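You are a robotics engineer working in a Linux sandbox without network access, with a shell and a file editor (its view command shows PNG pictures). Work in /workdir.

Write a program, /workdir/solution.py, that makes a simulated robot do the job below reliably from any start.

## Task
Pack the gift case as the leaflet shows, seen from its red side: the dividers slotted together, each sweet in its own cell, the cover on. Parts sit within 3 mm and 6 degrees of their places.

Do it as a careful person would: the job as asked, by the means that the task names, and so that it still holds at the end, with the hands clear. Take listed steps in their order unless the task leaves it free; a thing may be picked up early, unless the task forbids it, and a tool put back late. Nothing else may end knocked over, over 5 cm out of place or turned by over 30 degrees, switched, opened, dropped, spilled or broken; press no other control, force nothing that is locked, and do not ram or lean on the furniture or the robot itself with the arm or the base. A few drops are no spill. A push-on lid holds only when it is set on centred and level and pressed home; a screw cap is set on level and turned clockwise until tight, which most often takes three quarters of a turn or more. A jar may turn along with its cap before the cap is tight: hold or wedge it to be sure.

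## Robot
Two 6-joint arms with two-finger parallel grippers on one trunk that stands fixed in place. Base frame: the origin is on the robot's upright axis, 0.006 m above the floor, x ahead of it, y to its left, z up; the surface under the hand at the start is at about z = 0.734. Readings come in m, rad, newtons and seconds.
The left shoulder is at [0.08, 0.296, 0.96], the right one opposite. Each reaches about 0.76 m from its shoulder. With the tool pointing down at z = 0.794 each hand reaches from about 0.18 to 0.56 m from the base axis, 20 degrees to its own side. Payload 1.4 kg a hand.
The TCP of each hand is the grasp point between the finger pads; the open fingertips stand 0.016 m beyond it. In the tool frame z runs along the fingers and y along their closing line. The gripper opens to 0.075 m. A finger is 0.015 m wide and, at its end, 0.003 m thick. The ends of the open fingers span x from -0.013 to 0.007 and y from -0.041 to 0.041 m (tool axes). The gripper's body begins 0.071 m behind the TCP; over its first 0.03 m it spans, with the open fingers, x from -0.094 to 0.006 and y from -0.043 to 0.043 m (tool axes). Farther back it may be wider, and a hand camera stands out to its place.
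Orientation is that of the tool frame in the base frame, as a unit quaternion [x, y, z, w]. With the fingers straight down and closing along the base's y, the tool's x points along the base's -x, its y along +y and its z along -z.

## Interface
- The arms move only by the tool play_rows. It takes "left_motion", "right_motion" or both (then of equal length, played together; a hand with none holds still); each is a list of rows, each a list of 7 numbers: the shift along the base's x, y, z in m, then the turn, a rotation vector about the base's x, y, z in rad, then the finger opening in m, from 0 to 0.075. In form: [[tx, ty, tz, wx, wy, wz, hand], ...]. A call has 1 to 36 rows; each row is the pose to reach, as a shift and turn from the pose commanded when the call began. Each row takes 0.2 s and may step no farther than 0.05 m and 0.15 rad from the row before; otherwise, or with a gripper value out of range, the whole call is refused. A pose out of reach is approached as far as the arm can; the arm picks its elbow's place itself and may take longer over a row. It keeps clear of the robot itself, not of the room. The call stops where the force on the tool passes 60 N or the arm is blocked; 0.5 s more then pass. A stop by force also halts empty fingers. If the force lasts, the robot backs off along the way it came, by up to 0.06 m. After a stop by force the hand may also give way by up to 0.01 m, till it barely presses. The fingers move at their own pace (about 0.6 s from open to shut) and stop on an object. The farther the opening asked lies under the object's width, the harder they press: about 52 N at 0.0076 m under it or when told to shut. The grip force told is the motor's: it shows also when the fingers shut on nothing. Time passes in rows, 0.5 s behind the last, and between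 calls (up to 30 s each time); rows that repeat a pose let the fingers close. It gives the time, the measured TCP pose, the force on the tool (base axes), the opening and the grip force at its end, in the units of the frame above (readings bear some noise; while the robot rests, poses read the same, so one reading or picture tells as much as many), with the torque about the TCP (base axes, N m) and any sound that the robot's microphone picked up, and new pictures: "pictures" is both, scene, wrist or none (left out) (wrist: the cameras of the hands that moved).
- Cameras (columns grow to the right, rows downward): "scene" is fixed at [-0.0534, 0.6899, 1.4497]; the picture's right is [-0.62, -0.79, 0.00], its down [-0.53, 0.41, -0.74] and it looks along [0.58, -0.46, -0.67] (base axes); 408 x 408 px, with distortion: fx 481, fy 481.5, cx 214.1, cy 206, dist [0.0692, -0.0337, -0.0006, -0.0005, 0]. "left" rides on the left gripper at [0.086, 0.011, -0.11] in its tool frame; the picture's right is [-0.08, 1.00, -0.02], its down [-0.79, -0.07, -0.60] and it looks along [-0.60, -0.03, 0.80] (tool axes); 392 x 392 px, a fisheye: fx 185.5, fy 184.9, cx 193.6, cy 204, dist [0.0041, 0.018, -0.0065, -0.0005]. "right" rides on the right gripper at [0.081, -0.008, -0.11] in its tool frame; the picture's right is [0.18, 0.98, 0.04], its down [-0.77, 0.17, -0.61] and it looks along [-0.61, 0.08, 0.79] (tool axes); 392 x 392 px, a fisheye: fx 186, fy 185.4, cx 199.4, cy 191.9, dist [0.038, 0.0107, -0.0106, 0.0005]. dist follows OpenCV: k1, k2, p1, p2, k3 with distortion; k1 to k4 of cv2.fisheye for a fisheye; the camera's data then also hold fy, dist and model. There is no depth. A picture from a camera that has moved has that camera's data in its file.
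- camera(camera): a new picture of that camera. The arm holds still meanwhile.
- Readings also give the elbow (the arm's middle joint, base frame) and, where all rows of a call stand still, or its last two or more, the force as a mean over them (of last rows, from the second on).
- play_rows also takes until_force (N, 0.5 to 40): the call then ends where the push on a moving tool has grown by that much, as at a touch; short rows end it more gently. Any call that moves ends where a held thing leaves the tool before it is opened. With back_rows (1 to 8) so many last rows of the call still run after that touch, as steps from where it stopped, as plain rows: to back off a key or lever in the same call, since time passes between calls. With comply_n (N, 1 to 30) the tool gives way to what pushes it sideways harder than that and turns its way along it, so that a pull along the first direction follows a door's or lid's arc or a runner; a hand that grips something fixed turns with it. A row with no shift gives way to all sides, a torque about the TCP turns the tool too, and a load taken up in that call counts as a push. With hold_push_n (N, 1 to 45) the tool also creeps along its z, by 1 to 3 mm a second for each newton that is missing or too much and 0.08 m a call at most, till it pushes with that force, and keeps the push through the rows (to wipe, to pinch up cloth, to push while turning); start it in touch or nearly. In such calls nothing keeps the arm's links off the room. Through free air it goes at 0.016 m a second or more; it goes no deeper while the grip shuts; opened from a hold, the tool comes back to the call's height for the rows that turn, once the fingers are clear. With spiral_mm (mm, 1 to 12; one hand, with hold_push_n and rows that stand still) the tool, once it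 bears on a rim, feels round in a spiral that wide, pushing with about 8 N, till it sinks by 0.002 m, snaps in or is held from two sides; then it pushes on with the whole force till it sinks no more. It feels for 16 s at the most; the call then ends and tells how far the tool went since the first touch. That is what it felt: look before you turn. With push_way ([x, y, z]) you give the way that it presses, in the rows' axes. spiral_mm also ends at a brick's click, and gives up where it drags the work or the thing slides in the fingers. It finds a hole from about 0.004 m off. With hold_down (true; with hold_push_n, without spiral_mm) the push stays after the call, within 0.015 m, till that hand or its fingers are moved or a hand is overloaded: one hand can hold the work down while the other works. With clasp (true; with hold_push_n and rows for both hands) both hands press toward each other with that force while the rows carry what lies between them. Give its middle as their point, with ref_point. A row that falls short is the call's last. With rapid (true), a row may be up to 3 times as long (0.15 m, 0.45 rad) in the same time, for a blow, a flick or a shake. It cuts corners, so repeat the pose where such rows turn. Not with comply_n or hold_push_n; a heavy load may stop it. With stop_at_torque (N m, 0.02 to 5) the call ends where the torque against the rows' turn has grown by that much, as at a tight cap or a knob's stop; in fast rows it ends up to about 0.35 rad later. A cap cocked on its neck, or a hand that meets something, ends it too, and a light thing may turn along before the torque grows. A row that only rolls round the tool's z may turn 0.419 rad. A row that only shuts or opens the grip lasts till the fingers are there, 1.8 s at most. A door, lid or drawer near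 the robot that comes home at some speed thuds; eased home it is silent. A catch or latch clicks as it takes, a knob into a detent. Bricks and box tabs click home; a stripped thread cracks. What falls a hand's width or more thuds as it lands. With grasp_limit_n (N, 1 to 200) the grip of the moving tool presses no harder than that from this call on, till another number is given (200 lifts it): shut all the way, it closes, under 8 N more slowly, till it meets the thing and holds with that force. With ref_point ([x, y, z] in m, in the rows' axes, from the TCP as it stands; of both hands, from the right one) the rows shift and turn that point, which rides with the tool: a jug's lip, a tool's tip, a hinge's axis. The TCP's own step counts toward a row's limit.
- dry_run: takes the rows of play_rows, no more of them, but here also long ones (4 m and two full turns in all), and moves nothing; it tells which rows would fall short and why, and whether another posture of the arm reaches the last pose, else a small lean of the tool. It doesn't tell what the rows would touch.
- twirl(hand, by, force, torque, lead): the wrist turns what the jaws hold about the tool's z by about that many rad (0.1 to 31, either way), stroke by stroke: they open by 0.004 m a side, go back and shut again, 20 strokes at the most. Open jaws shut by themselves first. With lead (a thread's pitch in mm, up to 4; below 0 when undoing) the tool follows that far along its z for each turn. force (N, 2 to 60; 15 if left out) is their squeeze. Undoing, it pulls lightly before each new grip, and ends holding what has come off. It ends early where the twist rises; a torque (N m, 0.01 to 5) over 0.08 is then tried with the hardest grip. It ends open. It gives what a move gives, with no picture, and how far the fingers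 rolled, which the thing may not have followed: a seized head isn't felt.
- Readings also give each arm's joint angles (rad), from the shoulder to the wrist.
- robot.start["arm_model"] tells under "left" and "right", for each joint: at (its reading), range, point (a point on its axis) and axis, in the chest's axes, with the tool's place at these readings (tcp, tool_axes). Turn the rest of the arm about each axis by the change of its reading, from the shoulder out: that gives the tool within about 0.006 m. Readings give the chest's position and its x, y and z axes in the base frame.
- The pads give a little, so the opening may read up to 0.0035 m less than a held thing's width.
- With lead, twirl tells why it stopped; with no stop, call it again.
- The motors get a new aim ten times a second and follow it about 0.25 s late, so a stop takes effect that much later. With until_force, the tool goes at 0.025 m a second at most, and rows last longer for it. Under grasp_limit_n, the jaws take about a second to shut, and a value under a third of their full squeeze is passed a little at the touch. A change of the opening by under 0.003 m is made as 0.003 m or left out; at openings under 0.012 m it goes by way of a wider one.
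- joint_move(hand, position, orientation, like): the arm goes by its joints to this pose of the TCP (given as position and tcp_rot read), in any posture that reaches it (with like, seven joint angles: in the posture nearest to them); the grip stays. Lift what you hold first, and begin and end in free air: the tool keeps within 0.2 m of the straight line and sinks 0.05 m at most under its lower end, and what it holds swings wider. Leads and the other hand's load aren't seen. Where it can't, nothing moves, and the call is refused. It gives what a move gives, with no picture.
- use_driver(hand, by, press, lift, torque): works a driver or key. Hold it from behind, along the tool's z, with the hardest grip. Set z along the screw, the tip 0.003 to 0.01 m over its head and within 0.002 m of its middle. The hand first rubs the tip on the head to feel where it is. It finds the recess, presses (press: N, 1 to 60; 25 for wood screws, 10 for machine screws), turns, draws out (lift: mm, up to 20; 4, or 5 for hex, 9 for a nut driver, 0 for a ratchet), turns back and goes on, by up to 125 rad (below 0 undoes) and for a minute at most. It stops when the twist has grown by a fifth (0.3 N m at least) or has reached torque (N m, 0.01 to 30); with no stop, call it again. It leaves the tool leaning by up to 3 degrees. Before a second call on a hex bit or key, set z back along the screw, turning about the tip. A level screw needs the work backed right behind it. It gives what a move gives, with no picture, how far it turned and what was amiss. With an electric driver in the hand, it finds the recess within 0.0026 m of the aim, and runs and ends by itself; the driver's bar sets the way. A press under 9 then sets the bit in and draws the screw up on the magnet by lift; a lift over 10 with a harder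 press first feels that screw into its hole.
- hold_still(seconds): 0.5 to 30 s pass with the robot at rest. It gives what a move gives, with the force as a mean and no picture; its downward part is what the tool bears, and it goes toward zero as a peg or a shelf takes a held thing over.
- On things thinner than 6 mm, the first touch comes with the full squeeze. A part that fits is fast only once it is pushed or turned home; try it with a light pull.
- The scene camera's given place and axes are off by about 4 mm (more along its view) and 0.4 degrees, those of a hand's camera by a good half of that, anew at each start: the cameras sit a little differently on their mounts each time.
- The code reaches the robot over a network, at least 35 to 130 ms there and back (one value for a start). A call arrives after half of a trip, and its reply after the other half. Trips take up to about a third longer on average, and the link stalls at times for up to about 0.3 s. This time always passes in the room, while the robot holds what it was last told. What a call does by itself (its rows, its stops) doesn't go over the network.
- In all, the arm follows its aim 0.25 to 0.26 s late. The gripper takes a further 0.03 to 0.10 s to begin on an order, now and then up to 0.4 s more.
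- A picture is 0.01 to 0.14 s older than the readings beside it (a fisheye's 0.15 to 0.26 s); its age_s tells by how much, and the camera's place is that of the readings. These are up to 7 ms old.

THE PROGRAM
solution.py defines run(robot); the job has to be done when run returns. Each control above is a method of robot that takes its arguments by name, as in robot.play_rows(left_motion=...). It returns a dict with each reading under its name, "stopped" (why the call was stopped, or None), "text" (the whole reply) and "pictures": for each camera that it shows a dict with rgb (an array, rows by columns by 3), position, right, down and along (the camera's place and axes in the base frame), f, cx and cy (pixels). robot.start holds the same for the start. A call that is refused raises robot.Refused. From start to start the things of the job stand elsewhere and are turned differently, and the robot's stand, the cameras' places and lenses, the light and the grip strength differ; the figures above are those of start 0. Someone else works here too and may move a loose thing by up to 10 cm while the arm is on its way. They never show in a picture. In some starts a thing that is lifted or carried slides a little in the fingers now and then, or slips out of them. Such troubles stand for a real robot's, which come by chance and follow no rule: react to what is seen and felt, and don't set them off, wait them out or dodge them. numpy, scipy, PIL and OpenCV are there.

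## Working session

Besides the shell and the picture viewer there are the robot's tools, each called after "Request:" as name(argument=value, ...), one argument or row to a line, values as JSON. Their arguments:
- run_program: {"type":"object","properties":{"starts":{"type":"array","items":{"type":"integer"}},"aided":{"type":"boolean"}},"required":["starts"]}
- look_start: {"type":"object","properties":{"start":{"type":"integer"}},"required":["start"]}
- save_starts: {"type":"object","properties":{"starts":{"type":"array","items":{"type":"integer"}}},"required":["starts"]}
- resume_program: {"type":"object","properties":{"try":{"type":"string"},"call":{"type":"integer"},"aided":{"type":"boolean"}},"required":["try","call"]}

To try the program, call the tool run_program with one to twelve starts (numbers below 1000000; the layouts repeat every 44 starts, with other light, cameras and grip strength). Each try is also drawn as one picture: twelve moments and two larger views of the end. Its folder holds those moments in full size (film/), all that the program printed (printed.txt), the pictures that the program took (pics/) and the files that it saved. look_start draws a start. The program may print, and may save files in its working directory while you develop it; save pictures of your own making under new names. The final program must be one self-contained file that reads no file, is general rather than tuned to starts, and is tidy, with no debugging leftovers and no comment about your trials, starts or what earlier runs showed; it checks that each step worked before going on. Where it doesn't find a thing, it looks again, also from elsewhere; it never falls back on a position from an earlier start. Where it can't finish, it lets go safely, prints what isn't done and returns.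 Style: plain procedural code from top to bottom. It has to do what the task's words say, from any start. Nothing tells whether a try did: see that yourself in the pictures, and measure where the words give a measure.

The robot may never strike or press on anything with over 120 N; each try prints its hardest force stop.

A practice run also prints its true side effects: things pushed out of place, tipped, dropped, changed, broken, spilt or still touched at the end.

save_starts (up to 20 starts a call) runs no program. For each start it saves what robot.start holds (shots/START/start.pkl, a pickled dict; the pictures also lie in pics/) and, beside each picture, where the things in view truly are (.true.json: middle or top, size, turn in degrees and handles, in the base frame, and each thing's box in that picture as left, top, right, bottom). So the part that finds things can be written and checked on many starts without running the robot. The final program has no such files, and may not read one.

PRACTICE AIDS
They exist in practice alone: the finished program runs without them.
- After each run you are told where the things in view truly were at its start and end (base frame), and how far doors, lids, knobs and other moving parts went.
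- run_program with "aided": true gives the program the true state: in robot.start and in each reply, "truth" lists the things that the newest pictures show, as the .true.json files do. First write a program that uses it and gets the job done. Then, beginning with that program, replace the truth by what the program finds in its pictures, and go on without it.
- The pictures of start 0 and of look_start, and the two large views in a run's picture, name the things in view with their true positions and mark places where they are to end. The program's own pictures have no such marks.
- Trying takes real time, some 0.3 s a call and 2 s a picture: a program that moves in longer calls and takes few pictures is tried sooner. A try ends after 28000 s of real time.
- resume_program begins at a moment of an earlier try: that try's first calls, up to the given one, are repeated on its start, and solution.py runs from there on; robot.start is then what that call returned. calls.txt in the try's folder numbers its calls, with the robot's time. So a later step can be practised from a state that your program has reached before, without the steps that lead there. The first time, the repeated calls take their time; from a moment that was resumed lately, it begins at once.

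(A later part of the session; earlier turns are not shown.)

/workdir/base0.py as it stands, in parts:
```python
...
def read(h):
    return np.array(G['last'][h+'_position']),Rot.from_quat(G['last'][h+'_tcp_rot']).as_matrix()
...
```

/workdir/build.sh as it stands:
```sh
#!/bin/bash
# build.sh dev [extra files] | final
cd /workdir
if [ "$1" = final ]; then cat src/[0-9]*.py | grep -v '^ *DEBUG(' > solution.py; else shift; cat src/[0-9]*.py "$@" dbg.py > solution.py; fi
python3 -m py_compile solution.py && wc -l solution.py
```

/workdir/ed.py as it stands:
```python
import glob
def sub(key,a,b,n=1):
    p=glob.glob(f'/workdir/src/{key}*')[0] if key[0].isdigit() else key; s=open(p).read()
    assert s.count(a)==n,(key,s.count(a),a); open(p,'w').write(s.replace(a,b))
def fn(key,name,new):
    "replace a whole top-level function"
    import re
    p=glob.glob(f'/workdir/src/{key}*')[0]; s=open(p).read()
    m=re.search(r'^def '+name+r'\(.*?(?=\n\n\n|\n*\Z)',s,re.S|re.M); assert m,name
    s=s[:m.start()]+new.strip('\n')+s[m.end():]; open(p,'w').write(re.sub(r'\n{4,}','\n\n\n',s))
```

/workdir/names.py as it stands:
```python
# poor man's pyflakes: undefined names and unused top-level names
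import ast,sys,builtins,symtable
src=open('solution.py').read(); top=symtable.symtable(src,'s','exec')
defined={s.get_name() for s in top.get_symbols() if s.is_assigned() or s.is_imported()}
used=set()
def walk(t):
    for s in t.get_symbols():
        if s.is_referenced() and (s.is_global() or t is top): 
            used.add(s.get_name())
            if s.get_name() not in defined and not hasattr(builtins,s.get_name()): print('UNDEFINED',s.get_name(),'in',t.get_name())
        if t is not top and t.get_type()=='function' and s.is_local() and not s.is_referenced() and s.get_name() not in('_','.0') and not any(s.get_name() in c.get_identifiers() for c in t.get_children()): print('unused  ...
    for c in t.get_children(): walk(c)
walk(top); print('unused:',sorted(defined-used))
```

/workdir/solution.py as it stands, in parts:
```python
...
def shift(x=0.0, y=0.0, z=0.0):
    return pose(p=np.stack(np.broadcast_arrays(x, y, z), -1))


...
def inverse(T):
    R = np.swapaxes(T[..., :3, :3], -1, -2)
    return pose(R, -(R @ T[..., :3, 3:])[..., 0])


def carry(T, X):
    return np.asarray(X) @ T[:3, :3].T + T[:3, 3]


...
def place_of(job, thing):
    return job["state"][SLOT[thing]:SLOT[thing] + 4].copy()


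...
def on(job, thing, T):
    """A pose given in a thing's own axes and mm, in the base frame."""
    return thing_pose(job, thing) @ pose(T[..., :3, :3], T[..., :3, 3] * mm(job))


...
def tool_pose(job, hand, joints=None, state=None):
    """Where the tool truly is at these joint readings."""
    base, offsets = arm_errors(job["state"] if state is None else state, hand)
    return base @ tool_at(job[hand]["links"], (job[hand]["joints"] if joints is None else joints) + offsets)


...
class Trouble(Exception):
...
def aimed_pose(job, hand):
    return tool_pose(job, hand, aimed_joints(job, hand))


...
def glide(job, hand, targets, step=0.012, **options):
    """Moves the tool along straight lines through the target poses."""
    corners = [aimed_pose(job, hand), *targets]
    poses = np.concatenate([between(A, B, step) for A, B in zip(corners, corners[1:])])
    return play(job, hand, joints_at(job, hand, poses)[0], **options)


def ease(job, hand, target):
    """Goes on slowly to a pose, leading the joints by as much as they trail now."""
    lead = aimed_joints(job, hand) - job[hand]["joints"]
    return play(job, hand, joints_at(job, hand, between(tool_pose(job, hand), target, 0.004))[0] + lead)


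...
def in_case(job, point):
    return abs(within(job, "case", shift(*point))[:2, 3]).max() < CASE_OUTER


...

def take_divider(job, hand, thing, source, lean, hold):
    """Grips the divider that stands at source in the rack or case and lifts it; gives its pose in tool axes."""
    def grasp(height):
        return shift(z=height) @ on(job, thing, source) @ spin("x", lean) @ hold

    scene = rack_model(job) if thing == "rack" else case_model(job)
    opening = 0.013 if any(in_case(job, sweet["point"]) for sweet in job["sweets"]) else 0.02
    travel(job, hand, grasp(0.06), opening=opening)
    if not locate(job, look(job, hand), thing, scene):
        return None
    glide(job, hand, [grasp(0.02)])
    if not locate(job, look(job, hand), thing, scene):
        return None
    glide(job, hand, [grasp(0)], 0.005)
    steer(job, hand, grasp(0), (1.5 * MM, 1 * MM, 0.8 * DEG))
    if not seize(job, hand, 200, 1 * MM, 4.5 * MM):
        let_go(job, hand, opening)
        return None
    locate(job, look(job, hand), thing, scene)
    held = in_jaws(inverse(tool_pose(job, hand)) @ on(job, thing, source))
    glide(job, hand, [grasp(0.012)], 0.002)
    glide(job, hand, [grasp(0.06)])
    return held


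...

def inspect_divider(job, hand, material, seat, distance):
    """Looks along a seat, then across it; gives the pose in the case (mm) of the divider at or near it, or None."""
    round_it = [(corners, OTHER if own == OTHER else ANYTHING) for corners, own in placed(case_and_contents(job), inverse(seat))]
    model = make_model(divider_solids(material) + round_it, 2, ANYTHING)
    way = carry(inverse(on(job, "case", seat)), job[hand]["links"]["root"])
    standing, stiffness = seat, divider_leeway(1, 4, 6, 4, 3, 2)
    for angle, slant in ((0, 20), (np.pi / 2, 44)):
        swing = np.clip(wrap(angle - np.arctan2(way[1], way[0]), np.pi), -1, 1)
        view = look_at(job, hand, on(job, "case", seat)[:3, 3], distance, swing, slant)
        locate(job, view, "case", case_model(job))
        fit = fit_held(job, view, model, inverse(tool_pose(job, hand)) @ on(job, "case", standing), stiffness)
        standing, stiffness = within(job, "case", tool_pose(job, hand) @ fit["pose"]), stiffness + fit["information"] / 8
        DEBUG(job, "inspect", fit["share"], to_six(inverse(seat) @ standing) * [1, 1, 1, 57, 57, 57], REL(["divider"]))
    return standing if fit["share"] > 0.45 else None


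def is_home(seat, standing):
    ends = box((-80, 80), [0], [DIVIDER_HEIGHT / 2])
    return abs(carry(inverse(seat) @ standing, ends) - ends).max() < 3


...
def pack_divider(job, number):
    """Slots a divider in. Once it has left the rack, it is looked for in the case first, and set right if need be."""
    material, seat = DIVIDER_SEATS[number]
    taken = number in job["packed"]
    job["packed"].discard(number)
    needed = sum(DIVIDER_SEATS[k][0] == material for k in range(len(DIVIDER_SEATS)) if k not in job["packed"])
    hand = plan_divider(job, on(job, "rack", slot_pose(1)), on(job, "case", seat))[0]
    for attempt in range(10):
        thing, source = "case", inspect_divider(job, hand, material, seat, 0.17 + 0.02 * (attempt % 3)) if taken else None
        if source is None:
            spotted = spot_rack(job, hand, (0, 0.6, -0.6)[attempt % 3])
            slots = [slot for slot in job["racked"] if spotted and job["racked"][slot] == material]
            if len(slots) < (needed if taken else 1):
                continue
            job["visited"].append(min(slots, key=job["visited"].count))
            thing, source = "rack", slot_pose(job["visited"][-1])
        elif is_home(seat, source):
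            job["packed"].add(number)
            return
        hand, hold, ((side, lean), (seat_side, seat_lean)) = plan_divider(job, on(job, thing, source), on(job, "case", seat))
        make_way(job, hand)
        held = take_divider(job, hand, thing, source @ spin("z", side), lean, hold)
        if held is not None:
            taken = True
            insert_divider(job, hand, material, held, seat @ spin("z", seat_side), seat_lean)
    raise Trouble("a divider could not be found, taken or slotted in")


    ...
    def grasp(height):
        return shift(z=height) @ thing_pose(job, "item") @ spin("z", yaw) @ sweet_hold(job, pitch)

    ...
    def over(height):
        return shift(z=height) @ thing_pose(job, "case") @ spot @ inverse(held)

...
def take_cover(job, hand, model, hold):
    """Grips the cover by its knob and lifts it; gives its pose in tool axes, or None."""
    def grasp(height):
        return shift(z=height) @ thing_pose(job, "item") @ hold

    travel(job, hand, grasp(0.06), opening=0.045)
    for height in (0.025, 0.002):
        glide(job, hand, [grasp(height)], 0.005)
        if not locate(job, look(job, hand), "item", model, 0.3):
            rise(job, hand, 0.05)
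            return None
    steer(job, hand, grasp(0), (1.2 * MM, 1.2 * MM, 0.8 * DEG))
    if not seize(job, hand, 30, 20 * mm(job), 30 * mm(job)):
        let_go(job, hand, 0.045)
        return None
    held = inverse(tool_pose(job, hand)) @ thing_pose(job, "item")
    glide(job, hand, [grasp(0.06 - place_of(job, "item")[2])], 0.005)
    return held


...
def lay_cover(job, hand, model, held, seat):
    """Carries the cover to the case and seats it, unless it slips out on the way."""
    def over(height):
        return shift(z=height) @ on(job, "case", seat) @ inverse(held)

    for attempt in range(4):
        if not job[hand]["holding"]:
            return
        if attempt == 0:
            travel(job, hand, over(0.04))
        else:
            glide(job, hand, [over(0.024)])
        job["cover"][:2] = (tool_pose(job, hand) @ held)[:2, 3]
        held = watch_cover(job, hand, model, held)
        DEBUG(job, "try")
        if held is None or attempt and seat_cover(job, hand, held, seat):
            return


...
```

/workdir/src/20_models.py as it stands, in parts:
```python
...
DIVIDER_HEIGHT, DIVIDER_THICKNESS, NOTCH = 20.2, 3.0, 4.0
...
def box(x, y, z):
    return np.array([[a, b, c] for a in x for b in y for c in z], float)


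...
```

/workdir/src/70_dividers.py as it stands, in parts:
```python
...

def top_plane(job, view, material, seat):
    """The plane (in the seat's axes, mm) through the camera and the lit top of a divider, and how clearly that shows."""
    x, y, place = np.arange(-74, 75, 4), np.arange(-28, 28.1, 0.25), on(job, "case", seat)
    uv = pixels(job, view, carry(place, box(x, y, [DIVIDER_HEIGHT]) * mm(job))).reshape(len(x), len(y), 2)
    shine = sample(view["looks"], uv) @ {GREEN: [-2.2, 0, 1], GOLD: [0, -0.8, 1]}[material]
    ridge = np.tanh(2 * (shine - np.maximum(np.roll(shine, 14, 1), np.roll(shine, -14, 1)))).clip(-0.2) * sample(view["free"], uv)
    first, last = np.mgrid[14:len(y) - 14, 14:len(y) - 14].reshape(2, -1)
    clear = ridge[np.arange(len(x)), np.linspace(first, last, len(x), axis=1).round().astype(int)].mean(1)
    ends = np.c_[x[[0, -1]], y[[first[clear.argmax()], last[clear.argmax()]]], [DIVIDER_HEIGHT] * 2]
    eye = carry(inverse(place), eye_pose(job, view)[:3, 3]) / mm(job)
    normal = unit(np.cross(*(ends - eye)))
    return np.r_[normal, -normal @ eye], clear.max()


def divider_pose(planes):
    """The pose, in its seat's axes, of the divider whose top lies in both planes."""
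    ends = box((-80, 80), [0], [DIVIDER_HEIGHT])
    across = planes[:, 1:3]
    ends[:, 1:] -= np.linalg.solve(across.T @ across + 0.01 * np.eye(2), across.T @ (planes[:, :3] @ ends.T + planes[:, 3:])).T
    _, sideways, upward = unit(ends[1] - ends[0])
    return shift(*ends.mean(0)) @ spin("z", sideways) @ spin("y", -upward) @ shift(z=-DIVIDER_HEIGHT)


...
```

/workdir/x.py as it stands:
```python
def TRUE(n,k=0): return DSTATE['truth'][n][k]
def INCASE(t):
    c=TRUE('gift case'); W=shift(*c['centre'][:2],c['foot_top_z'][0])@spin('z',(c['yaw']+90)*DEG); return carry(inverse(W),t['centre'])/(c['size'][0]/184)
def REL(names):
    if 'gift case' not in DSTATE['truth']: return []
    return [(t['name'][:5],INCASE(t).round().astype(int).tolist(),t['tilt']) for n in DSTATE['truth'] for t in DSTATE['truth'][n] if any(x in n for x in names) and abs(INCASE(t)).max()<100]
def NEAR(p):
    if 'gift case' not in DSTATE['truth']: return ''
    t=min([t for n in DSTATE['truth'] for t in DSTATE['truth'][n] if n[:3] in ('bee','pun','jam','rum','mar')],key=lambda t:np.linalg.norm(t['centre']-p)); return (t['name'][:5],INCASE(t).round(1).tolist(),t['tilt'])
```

```bash
cd /workdir && python3 - <<'E'
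from ed import *
s=open('runs/022_start0/solution.py').read()
i=s.index('def inspect_divider'); j=s.index('def is_home')
fn('70','top_plane','')
fn('70','divider_pose','')
fn('70','inspect_divider',s[i:j])
fn('70','is_home','''
def is_home(job, seat, standing):
    """Whether a divider is down in its seat. Between sweets it shows less clearly, and can only have been dragged up."""
    ends = box((-80, 80), [0], [DIVIDER_HEIGHT / 2])
    off = carry(inverse(seat) @ standing, ends) - ends
    return off[:, 2].max() < 3 and abs(off).max() < (8 if holds_sweets(job) else 3)
''')
sub('70','''    opening = 0.013 if any(in_case(job, sweet["point"]) for sweet in job["sweets"]) else 0.02
''','''    opening = 0.013 if holds_sweets(job) else 0.02
''')
sub('70','''def take_divider(''','''def holds_sweets(job):
    return any(in_case(job, sweet["point"]) for sweet in job["sweets"])


def take_divider(''')
sub('85','''    glide(job, hand, [grasp(0.06 - place_of(job, "item")[2])], 0.005)
''','''    glide(job, hand, [grasp(0.035)], 0.004)
    ease(job, hand, grasp(0.068 - place_of(job, "item")[2]))
''')
sub('85','''        return shift(z=height) @ on(job, "case", seat) @ inverse(held)

    for attempt''','''        return shift(z=height + sag) @ on(job, "case", seat) @ inverse(held)

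    sag = (aimed_pose(job, hand) - tool_pose(job, hand))[2, 3]
    for attempt''')
sub('85','over(0.04))','over(0.047))')
sub('85','over(0.024)','over(0.015)')
E
grep -n "SWEET_HEIGHT\s*=\|CASE_TOP\b.*=\|COVER_SEAT.*=" src/20_models.py | head; ./build.sh dev x.py; python3 names.py | grep -v "unused local"
```

```text
28:CASE_INNER, CASE_OUTER, CASE_FLOOR, CASE_STEP, CASE_TOP = 82.9, 92.0, 5.8, 18.3, 27.1
35:TRAY_FLOOR, SWEET_RADIUS, SWEET_HEIGHT = 4.0, 17.9, 30.0
36:COVER_PLATE, COVER_TOP, KNOB, COVER_SEAT = 27.3, 47.3, 13.0, 19.2
1791 solution.py
unused: []
```

```bash
cd /workdir && python3 - <<'E'
from ed import *
sub('70','elif is_home(seat, source)','elif is_home(job, seat, source)')
E
./build.sh dev x.py; python3 names.py | grep -v "unused local"; grep -n "is_home" solution.py
```

```text
1791 solution.py
unused: []
1309:def is_home(job, seat, standing):
1350:        elif is_home(job, seat, source):
```

Request:
run_program(
  starts=[20,7,25,9,36,0,34,2],
  aided=true,
)

```text
start 20: the program ran to its end; ended at 1414 s after 814 calls; force stops 0; side effects: none; picture: runs/036_start20/film.png
truly, at the start (base frame, m): green divider middle [0.353, -0.297, 0.745], turned -89.0 degrees; gold divider middle [0.409, -0.296, 0.745], turned -89.0 degrees; green divider middle [0.381, -0.296, 0.745], turned -89.0 degrees; gold divider middle [0.437, -0.295, 0.745], turned -89.0 degrees; beehive sweet middle [0.554, 0.279, 0.749], turned -80.0 degrees; punch cake middle [0.497, 0.173, 0.747], turned 172.0 degrees; jam biscuit middle [0.402, 0.307, 0.745], turned -15.0 degrees; rum ball middle [0.546, 0.204, 0.748], turned 143.0 degrees; marzipan dome middle [0.456, 0.315, 0.748], turned 38.0 degrees; punch cake middle [0.452, 0.236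, 0.747], turned -47.0 degrees; jam biscuit middle [0.395, 0.198, 0.745], turned 105.0 degrees; rum ball middle [0.391, 0.246, 0.748], turned -149.0 degrees; beehive sweet middle [0.45, 0.165, 0.749], turned -13.0 degrees; clear cover middle [0.553, -0.323, 0.752], turned -92.0 degrees; gift case middle [0.466, -0.061, 0.743], turned -90.0 degrees; divider rack middle [0.395, -0.296, 0.736], turned -89.0 degrees
truly, at the end (base frame, m): green divider middle [0.493, -0.062, 0.744], turned -90.0 degrees; gold divider middle [0.467, -0.036, 0.744], turned -179.0 degrees; green divider middle [0.441, -0.063, 0.744], turned -90.0 degrees; gold divider middle [0.467, -0.089, 0.744], turned -180.0 degrees; beehive sweet middle [0.519, -0.01, 0.749], turned -118.0 degrees; punch cake middle [0.519, -0.061, 0.748], turned 142.0 degrees; jam biscuit middle [0.415, -0.012, 0.746], turned -60.0 degrees; rum ball middle [0.466, -0.01, 0.749], turned 113.0 degrees; marzipan dome middle [0.467, -0.063, 0.748], turned -7.0 degrees; punch cake middle [0.466, -0.114, 0.748], turned -85.0 degrees; jam biscuit middle [0.52, -0.115, 0.746], turned 88.0 degrees; rum ball middle [0.414, -0.062, 0.749], turned 174.0 degrees; beehive sweet middle [0.415, -0.114, 0.749], turned -35.0 degrees; clear cover middle [0.468, -0.063, 0.77], turned -90.0 degrees; divider rack middle [0.399, -0.296, 0.736], turned -90.0 degrees; sweets tray middle [0.467, 0.241, 0.735], turned -99.0 degrees

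start 7: the program ran to its end; ended at 1427 s after 845 calls; force stops 0; side effects: none; picture: runs/036_start7/film.png
truly, at the start (base frame, m): green divider middle [0.435, -0.165, 0.751], turned -73.0 degrees; gold divider middle [0.496, -0.147, 0.751], turned -73.0 degrees; green divider middle [0.466, -0.156, 0.751], turned -73.0 degrees; gold divider middle [0.527, -0.138, 0.751], turned -73.0 degrees; beehive sweet middle [0.589, 0.484, 0.754], turned 118.0 degrees; punch cake middle [0.565, 0.294, 0.753], turned 136.0 degrees; jam biscuit middle [0.485, 0.36, 0.75], turned -79.0 degrees; rum ball middle [0.608, 0.339, 0.754], turned -33.0 degrees; marzipan dome middle [0.52, 0.496, 0.753], turned -108.0 degrees; punch cake middle [0.47, 0.452, 0.753], turned 14.0 degrees; jam biscuit middle [0.44, 0.408, 0.75], turned 146.0 degrees; rum ball middle [0.637, 0.391, 0.754], turned -64.0 degrees; beehive sweet middle [0.542, 0.386, 0.754], turned 44.0 degrees; clear cover middle [0.75, -0.217, 0.759], turned -78.0 degrees; divider rack middle [0.481, -0.152, 0.741], turned -73.0 degrees; gift case middle [0.583, 0.099, 0.749], turned -87.0 degrees
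truly, at the end (base frame, m): green divider middle [0.612, 0.102, 0.75], turned -87.0 degrees; gold divider middle [0.58, 0.129, 0.75], turned 3.0 degrees; green divider middle [0.552, 0.098, 0.75], turned -87.0 degrees; gold divider middle [0.583, 0.069, 0.75], turned 3.0 degrees; beehive sweet middle [0.526, 0.04, 0.755], turned 65.0 degrees; punch cake middle [0.644, 0.103, 0.754], turned 136.0 degrees; jam biscuit middle [0.646, 0.043, 0.752], turned -87.0 degrees; rum ball middle [0.585, 0.161, 0.755], turned -40.0 degrees; marzipan dome middle [0.582, 0.102, 0.754], turned -163.0 degrees; punch cake middle [0.587, 0.041, 0.754], turned -40.0 degrees; jam biscuit middle [0.52, 0.158, 0.752], turned 130.0 degrees; rum ball middle [0.525, 0.099, 0.755], turned -73.0 degrees; beehive sweet middle [0.64, 0.162, 0.755], turned 35.0 degrees; clear cover middle [0.583, 0.101, 0.78], turned -87.0 degrees; sweets tray middle [0.542, 0.402, 0.738], turned -129.0 degrees

start 25: the program ran to its end; ended at 1512 s after 832 calls; force stops 0; side effects: none; picture: runs/036_start25/film.png
truly, at the start (base frame, m): green divider middle [0.323, -0.102, 0.759], turned -107.0 degrees; gold divider middle [0.38, -0.119, 0.759], turned -107.0 degrees; green divider middle [0.351, -0.11, 0.759], turned -107.0 degrees; gold divider middle [0.408, -0.127, 0.759], turned -107.0 degrees; beehive sweet middle [0.534, -0.127, 0.762], turned -161.0 degrees; punch cake middle [0.66, -0.31, 0.76], turned 30.0 degrees; jam biscuit middle [0.649, -0.233, 0.758], turned -143.0 degrees; rum ball middle [0.597, -0.166, 0.761], turned 74.0 degrees; marzipan dome middle [0.579, -0.292, 0.761], turned 151.0 degrees; punch cake middle [0.545, -0.187, 0.76], turned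 146.0 degrees; jam biscuit middle [0.513, -0.256, 0.758], turned -170.0 degrees; rum ball middle [0.667, -0.146, 0.761], turned -139.0 degrees; beehive sweet middle [0.6, -0.219, 0.762], turned -12.0 degrees; clear cover middle [0.44, 0.373, 0.766], turned 7.0 degrees; divider rack middle [0.365, -0.115, 0.749], turned -107.0 degrees; gift case middle [0.458, 0.13, 0.756], turned -83.0 degrees
truly, at the end (base frame, m): green divider middle [0.485, 0.134, 0.758], turned -84.0 degrees; gold divider middle [0.455, 0.158, 0.758], turned 7.0 degrees; green divider middle [0.43, 0.127, 0.758], turned -84.0 degrees; gold divider middle [0.461, 0.103, 0.758], turned 7.0 degrees; beehive sweet middle [0.505, 0.192, 0.763], turned -116.0 degrees; punch cake middle [0.462, 0.076, 0.761], turned 74.0 degrees; jam biscuit middle [0.519, 0.082, 0.759], turned -105.0 degrees; rum ball middle [0.452, 0.186, 0.762], turned 112.0 degrees; marzipan dome middle [0.456, 0.13, 0.762], turned -164.0 degrees; punch cake middle [0.512, 0.137, 0.761], turned 179.0 degrees; jam biscuit middle [0.398, 0.18, 0.759], turned -125.0 degrees; rum ball middle [0.403, 0.124, 0.762], turned -55.0 degrees; beehive sweet middle [0.408, 0.068, 0.763], turned 34.0 degrees; clear cover middle [0.458, 0.132, 0.785], turned 6.0 degrees; divider rack middle [0.362, -0.114, 0.749], turned -107.0 degrees

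start 9: the program ran to its end; ended at 1752 s after 1106 calls; force stops 0; side effects: none; picture: runs/036_start9/film.png
truly, at the start (base frame, m): green divider middle [0.373, -0.323, 0.757], turned -111.0 degrees; gold divider middle [0.432, -0.345, 0.757], turned -111.0 degrees; green divider middle [0.402, -0.334, 0.757], turned -111.0 degrees; gold divider middle [0.461, -0.356, 0.757], turned -111.0 degrees; beehive sweet middle [0.504, 0.214, 0.76], turned 63.0 degrees; punch cake middle [0.496, 0.101, 0.758], turned 113.0 degrees; jam biscuit middle [0.453, 0.244, 0.756], turned -49.0 degrees; rum ball middle [0.536, 0.143, 0.76], turned -63.0 degrees; marzipan dome middle [0.44, 0.089, 0.759], turned 70.0 degrees; punch cake middle [0.459, 0.164, 0.758], turned 36.0 degrees; jam biscuit middle [0.376, 0.141, 0.756], turned -45.0 degrees; rum ball middle [0.42, 0.197, 0.76], turned -111.0 degrees; beehive sweet middle [0.566, 0.202, 0.76], turned -168.0 degrees; clear cover middle [0.616, -0.388, 0.765], turned -100.0 degrees; gift case middle [0.538, -0.111, 0.755], turned -93.0 degrees; divider rack middle [0.417, -0.34, 0.747], turned -111.0 degrees
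truly, at the end (base frame, m): green divider middle [0.566, -0.113, 0.756], turned 88.0 degrees; gold divider middle [0.538, -0.082, 0.756], turned 177.0 degrees; green divider middle [0.508, -0.11, 0.756], turned -92.0 degrees; gold divider middle [0.536, -0.141, 0.756], turned 177.0 degrees; beehive sweet middle [0.597, -0.055, 0.761], turned 13.0 degrees; punch cake middle [0.596, -0.115, 0.76], turned 73.0 degrees; jam biscuit middle [0.482, -0.05, 0.758], turned -85.0 degrees; rum ball middle [0.48, -0.108, 0.761], turned -86.0 degrees; marzipan dome middle [0.537, -0.112, 0.76], turned 70.0 degrees; punch cake middle [0.532, -0.171, 0.76], turned -24.0 degrees; jam biscuit middle [0.592, -0.172, 0.758], turned -105.0 degrees; rum ball middle [0.541, -0.053, 0.761], turned -171.0 degrees; beehive sweet middle [0.477, -0.167, 0.761], turned 153.0 degrees; clear cover middle [0.537, -0.113, 0.785], turned -93.0 degrees; divider rack middle [0.417, -0.34, 0.747], turned -111.0 degrees; sweets tray middle [0.472, 0.164, 0.744], turned -114.0 degrees

start 36: the program ran to its end; ended at 1347 s after 854 calls; force stops 0; side effects: none; picture: runs/036_start36/film.png
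truly, at the start (base frame, m): green divider middle [0.414, -0.208, 0.752], turned -93.0 degrees; gold divider middle [0.472, -0.212, 0.752], turned -93.0 degrees; green divider middle [0.443, -0.21, 0.752], turned -93.0 degrees; gold divider middle [0.501, -0.213, 0.752], turned -93.0 degrees; beehive sweet middle [0.532, 0.439, 0.755], turned 33.0 degrees; punch cake middle [0.64, 0.411, 0.753], turned -130.0 degrees; jam biscuit middle [0.471, 0.44, 0.751], turned 179.0 degrees; rum ball middle [0.636, 0.33, 0.754], turned 112.0 degrees; marzipan dome middle [0.454, 0.296, 0.754], turned -180.0 degrees; punch cake middle [0.559, 0.256, 0.753], turned -107.0 degrees; jam biscuit middle [0.458, 0.362, 0.751], turned -166.0 degrees; rum ball middle [0.615, 0.247, 0.754], turned -63.0 degrees; beehive sweet middle [0.547, 0.334, 0.755], turned 171.0 degrees; clear cover middle [0.653, -0.279, 0.759], turned -76.0 degrees; divider rack middle [0.457, -0.211, 0.742], turned -93.0 degrees; gift case middle [0.598, 0.049, 0.749], turned -94.0 degrees
truly, at the end (base frame, m): green divider middle [0.626, 0.047, 0.751], turned -94.0 degrees; gold divider middle [0.601, 0.076, 0.751], turned -4.0 degrees; green divider middle [0.572, 0.051, 0.751], turned -94.0 degrees; gold divider middle [0.597, 0.022, 0.751], turned 176.0 degrees; beehive sweet middle [0.655, 0.101, 0.755], turned 18.0 degrees; punch cake middle [0.653, 0.045, 0.754], turned -141.0 degrees; jam biscuit middle [0.648, -0.008, 0.752], turned 128.0 degrees; rum ball middle [0.544, 0.055, 0.755], turned 67.0 degrees; marzipan dome middle [0.599, 0.049, 0.755], turned 143.0 degrees; punch cake middle [0.595, -0.005, 0.754], turned -130.0 degrees; jam biscuit middle [0.548, 0.109, 0.752], turned 143.0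 degrees; rum ball middle [0.602, 0.102, 0.755], turned -90.0 degrees; beehive sweet middle [0.538, 0.0, 0.755], turned 126.0 degrees; clear cover middle [0.6, 0.051, 0.777], turned -4.0 degrees; divider rack middle [0.456, -0.212, 0.742], turned -93.0 degrees; sweets tray middle [0.547, 0.345, 0.74], turned -92.0 degrees

start 0: the program ran to its end; ended at 2368 s after 1232 calls; force stops 0; side effects: sweet punch broken; picture: runs/036_start0/film.png
truly, at the start (base frame, m): green divider middle [0.441, -0.13, 0.749], turned -83.0 degrees; gold divider middle [0.499, -0.123, 0.749], turned -83.0 degrees; green divider middle [0.47, -0.126, 0.749], turned -83.0 degrees; gold divider middle [0.528, -0.119, 0.749], turned -83.0 degrees; beehive sweet middle [0.296, 0.398, 0.752], turned 42.0 degrees; punch cake middle [0.481, 0.285, 0.751], turned 52.0 degrees; jam biscuit middle [0.392, 0.391, 0.749], turned -2.0 degrees; rum ball middle [0.312, 0.263, 0.752], turned 33.0 degrees; marzipan dome middle [0.342, 0.325, 0.752], turned 34.0 degrees; punch cake middle [0.37, 0.273, 0.751], turned -133.0 degrees; jam biscuit middle [0.454, 0.346, 0.749], turned 59.0 degrees; rum ball middle [0.458, 0.414, 0.752], turned 134.0 degrees; beehive sweet middle [0.402, 0.335, 0.752], turned 142.0 degrees; clear cover middle [0.68, -0.239, 0.756], turned 86.0 degrees; sweets tray middle [0.389, 0.344, 0.738], turned -82.0 degrees; divider rack middle [0.484, -0.125, 0.74], turned -83.0 degrees
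truly, at the end (base frame, m): green divider middle [0.572, 0.092, 0.748], turned -84.0 degrees; gold divider middle [0.543, 0.116, 0.748], turned 5.0 degrees; green divider middle [0.518, 0.086, 0.748], turned -84.0 degrees; gold divider middle [0.548, 0.062, 0.748], turned -175.0 degrees; beehive sweet middle [0.497, 0.029, 0.753], turned -47.0 degrees; punch cake middle [0.598, 0.096, 0.752], turned 14.0 degrees; jam biscuit middle [0.485, 0.139, 0.75], turned -54.0 degrees; rum ball middle [0.491, 0.084, 0.753], turned 42.0 degrees; marzipan dome middle [0.545, 0.089, 0.752], turned -11.0 degrees; punch cake middle [0.552, 0.035, 0.752], turned -163.0 degrees; jam biscuit middle [0.606, 0.04, 0.75], turned 22.0 degrees; rum ball middle [0.538, 0.143, 0.753], turned 89.0 degrees; beehive sweet middle [0.592, 0.149, 0.753], turned 97.0 degrees; clear cover middle [0.545, 0.089, 0.775], turned 96.0 degrees; sweets tray middle [0.389, 0.344, 0.738], turned -82.0 degrees

start 34: the program ran to its end; ended at 2152 s after 1288 calls; force stops 0; side effects: sweet linzer broken; picture: runs/036_start34/film.png
truly, at the start (base frame, m): green divider middle [0.374, -0.379, 0.755], turned -76.0 degrees; gold divider middle [0.436, -0.364, 0.755], turned -76.0 degrees; green divider middle [0.405, -0.371, 0.755], turned -76.0 degrees; gold divider middle [0.466, -0.356, 0.755], turned -76.0 degrees; beehive sweet middle [0.578, 0.238, 0.758], turned -119.0 degrees; punch cake middle [0.588, 0.134, 0.757], turned 138.0 degrees; jam biscuit middle [0.509, 0.23, 0.755], turned 29.0 degrees; rum ball middle [0.639, 0.155, 0.758], turned -43.0 degrees; marzipan dome middle [0.663, 0.111, 0.757], turned 77.0 degrees; punch cake middle [0.487, 0.159,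 0.757], turned 103.0 degrees; jam biscuit middle [0.525, 0.084, 0.755], turned 50.0 degrees; rum ball middle [0.637, 0.269, 0.758], turned 26.0 degrees; beehive sweet middle [0.552, 0.187, 0.758], turned -85.0 degrees; clear cover middle [0.63, -0.348, 0.763], turned -90.0 degrees; divider rack middle [0.42, -0.367, 0.745], turned -76.0 degrees; gift case middle [0.549, -0.113, 0.753], turned -93.0 degrees
truly, at the end (base frame, m): green divider middle [0.579, -0.114, 0.754], turned 87.0 degrees; gold divider middle [0.551, -0.084, 0.754], turned -2.0 degrees; green divider middle [0.52, -0.112, 0.754], turned -93.0 degrees; gold divider middle [0.549, -0.142, 0.754], turned 177.0 degrees; beehive sweet middle [0.488, -0.168, 0.759], turned -152.0 degrees; punch cake middle [0.548, -0.17, 0.758], turned 96.0 degrees; jam biscuit middle [0.497, -0.054, 0.756], turned -2.0 degrees; rum ball middle [0.492, -0.11, 0.759], turned -65.0 degrees; marzipan dome middle [0.55, -0.112, 0.758], turned 70.0 degrees; punch cake middle [0.608, -0.115, 0.758], turned 42.0 degrees; jam biscuit middle [0.606, -0.174, 0.756], turned 5.0 degrees; rum ball middle [0.551, -0.054, 0.759], turned -4.0 degrees; beehive sweet middle [0.61, -0.055, 0.759], turned -71.0 degrees; clear cover middle [0.63, -0.348, 0.763], turned -90.0 degrees; divider rack middle [0.419, -0.368, 0.745], turned -76.0 degrees
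Stopped: a sweet could not be found, reached or set in its cell. Not done: front row of sweets, last check of the packing, cover.

start 2: the program ran to its end; ended at 2190 s after 1340 calls; force stops 0; side effects: sweet punch broken; picture: runs/036_start2/film.png
truly, at the start (base frame, m): green divider middle [0.507, -0.271, 0.763], turned -82.0 degrees; gold divider middle [0.565, -0.263, 0.763], turned -82.0 degrees; green divider middle [0.536, -0.267, 0.763], turned -82.0 degrees; gold divider middle [0.594, -0.259, 0.763], turned -82.0 degrees; beehive sweet middle [0.477, 0.352, 0.766], turned 151.0 degrees; punch cake middle [0.606, 0.236, 0.765], turned -104.0 degrees; jam biscuit middle [0.545, 0.218, 0.763], turned -140.0 degrees; rum ball middle [0.444, 0.274, 0.766], turned 42.0 degrees; marzipan dome middle [0.402, 0.301, 0.765], turned 70.0 degrees; punch cake middle [0.533, 0.353, 0.765], turned -147.0 degrees; jam biscuit middle [0.46, 0.19, 0.763], turned -79.0 degrees; rum ball middle [0.552, 0.309, 0.766], turned 77.0 degrees; beehive sweet middle [0.511, 0.254, 0.766], turned -147.0 degrees; clear cover middle [0.727, -0.235, 0.771], turned -90.0 degrees; sweets tray middle [0.505, 0.279, 0.751], turned -65.0 degrees; divider rack middle [0.551, -0.265, 0.753], turned -82.0 degrees
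truly, at the end (base frame, m): green divider middle [0.61, 0.019, 0.762], turned 94.0 degrees; gold divider middle [0.581, 0.044, 0.762], turned 4.0 degrees; green divider middle [0.555, 0.015, 0.762], turned 94.0 degrees; gold divider middle [0.585, -0.011, 0.762], turned 4.0 degrees; beehive sweet middle [0.534, -0.043, 0.767], turned 99.0 degrees; punch cake middle [0.586, -0.038, 0.766], turned -132.0 degrees; jam biscuit middle [0.53, 0.068, 0.764], turned -169.0 degrees; rum ball middle [0.579, 0.07, 0.767], turned 12.0 degrees; marzipan dome middle [0.581, 0.018, 0.766], turned 34.0 degrees; punch cake middle [0.636, 0.02, 0.766], turned -169.0 degrees; jam biscuit middle [0.641, -0.035, 0.764], turned -126.0 degrees; rum ball middle [0.53, 0.013, 0.767], turned 33.0 degrees; beehive sweet middle [0.632, 0.074, 0.767], turned -161.0 degrees; clear cover middle [0.583, 0.016, 0.789], turned -86.0 degrees; sweets tray middle [0.505, 0.279, 0.751], turned -65.0 degrees; divider rack middle [0.549, -0.266, 0.753], turned -82.0 degrees
```

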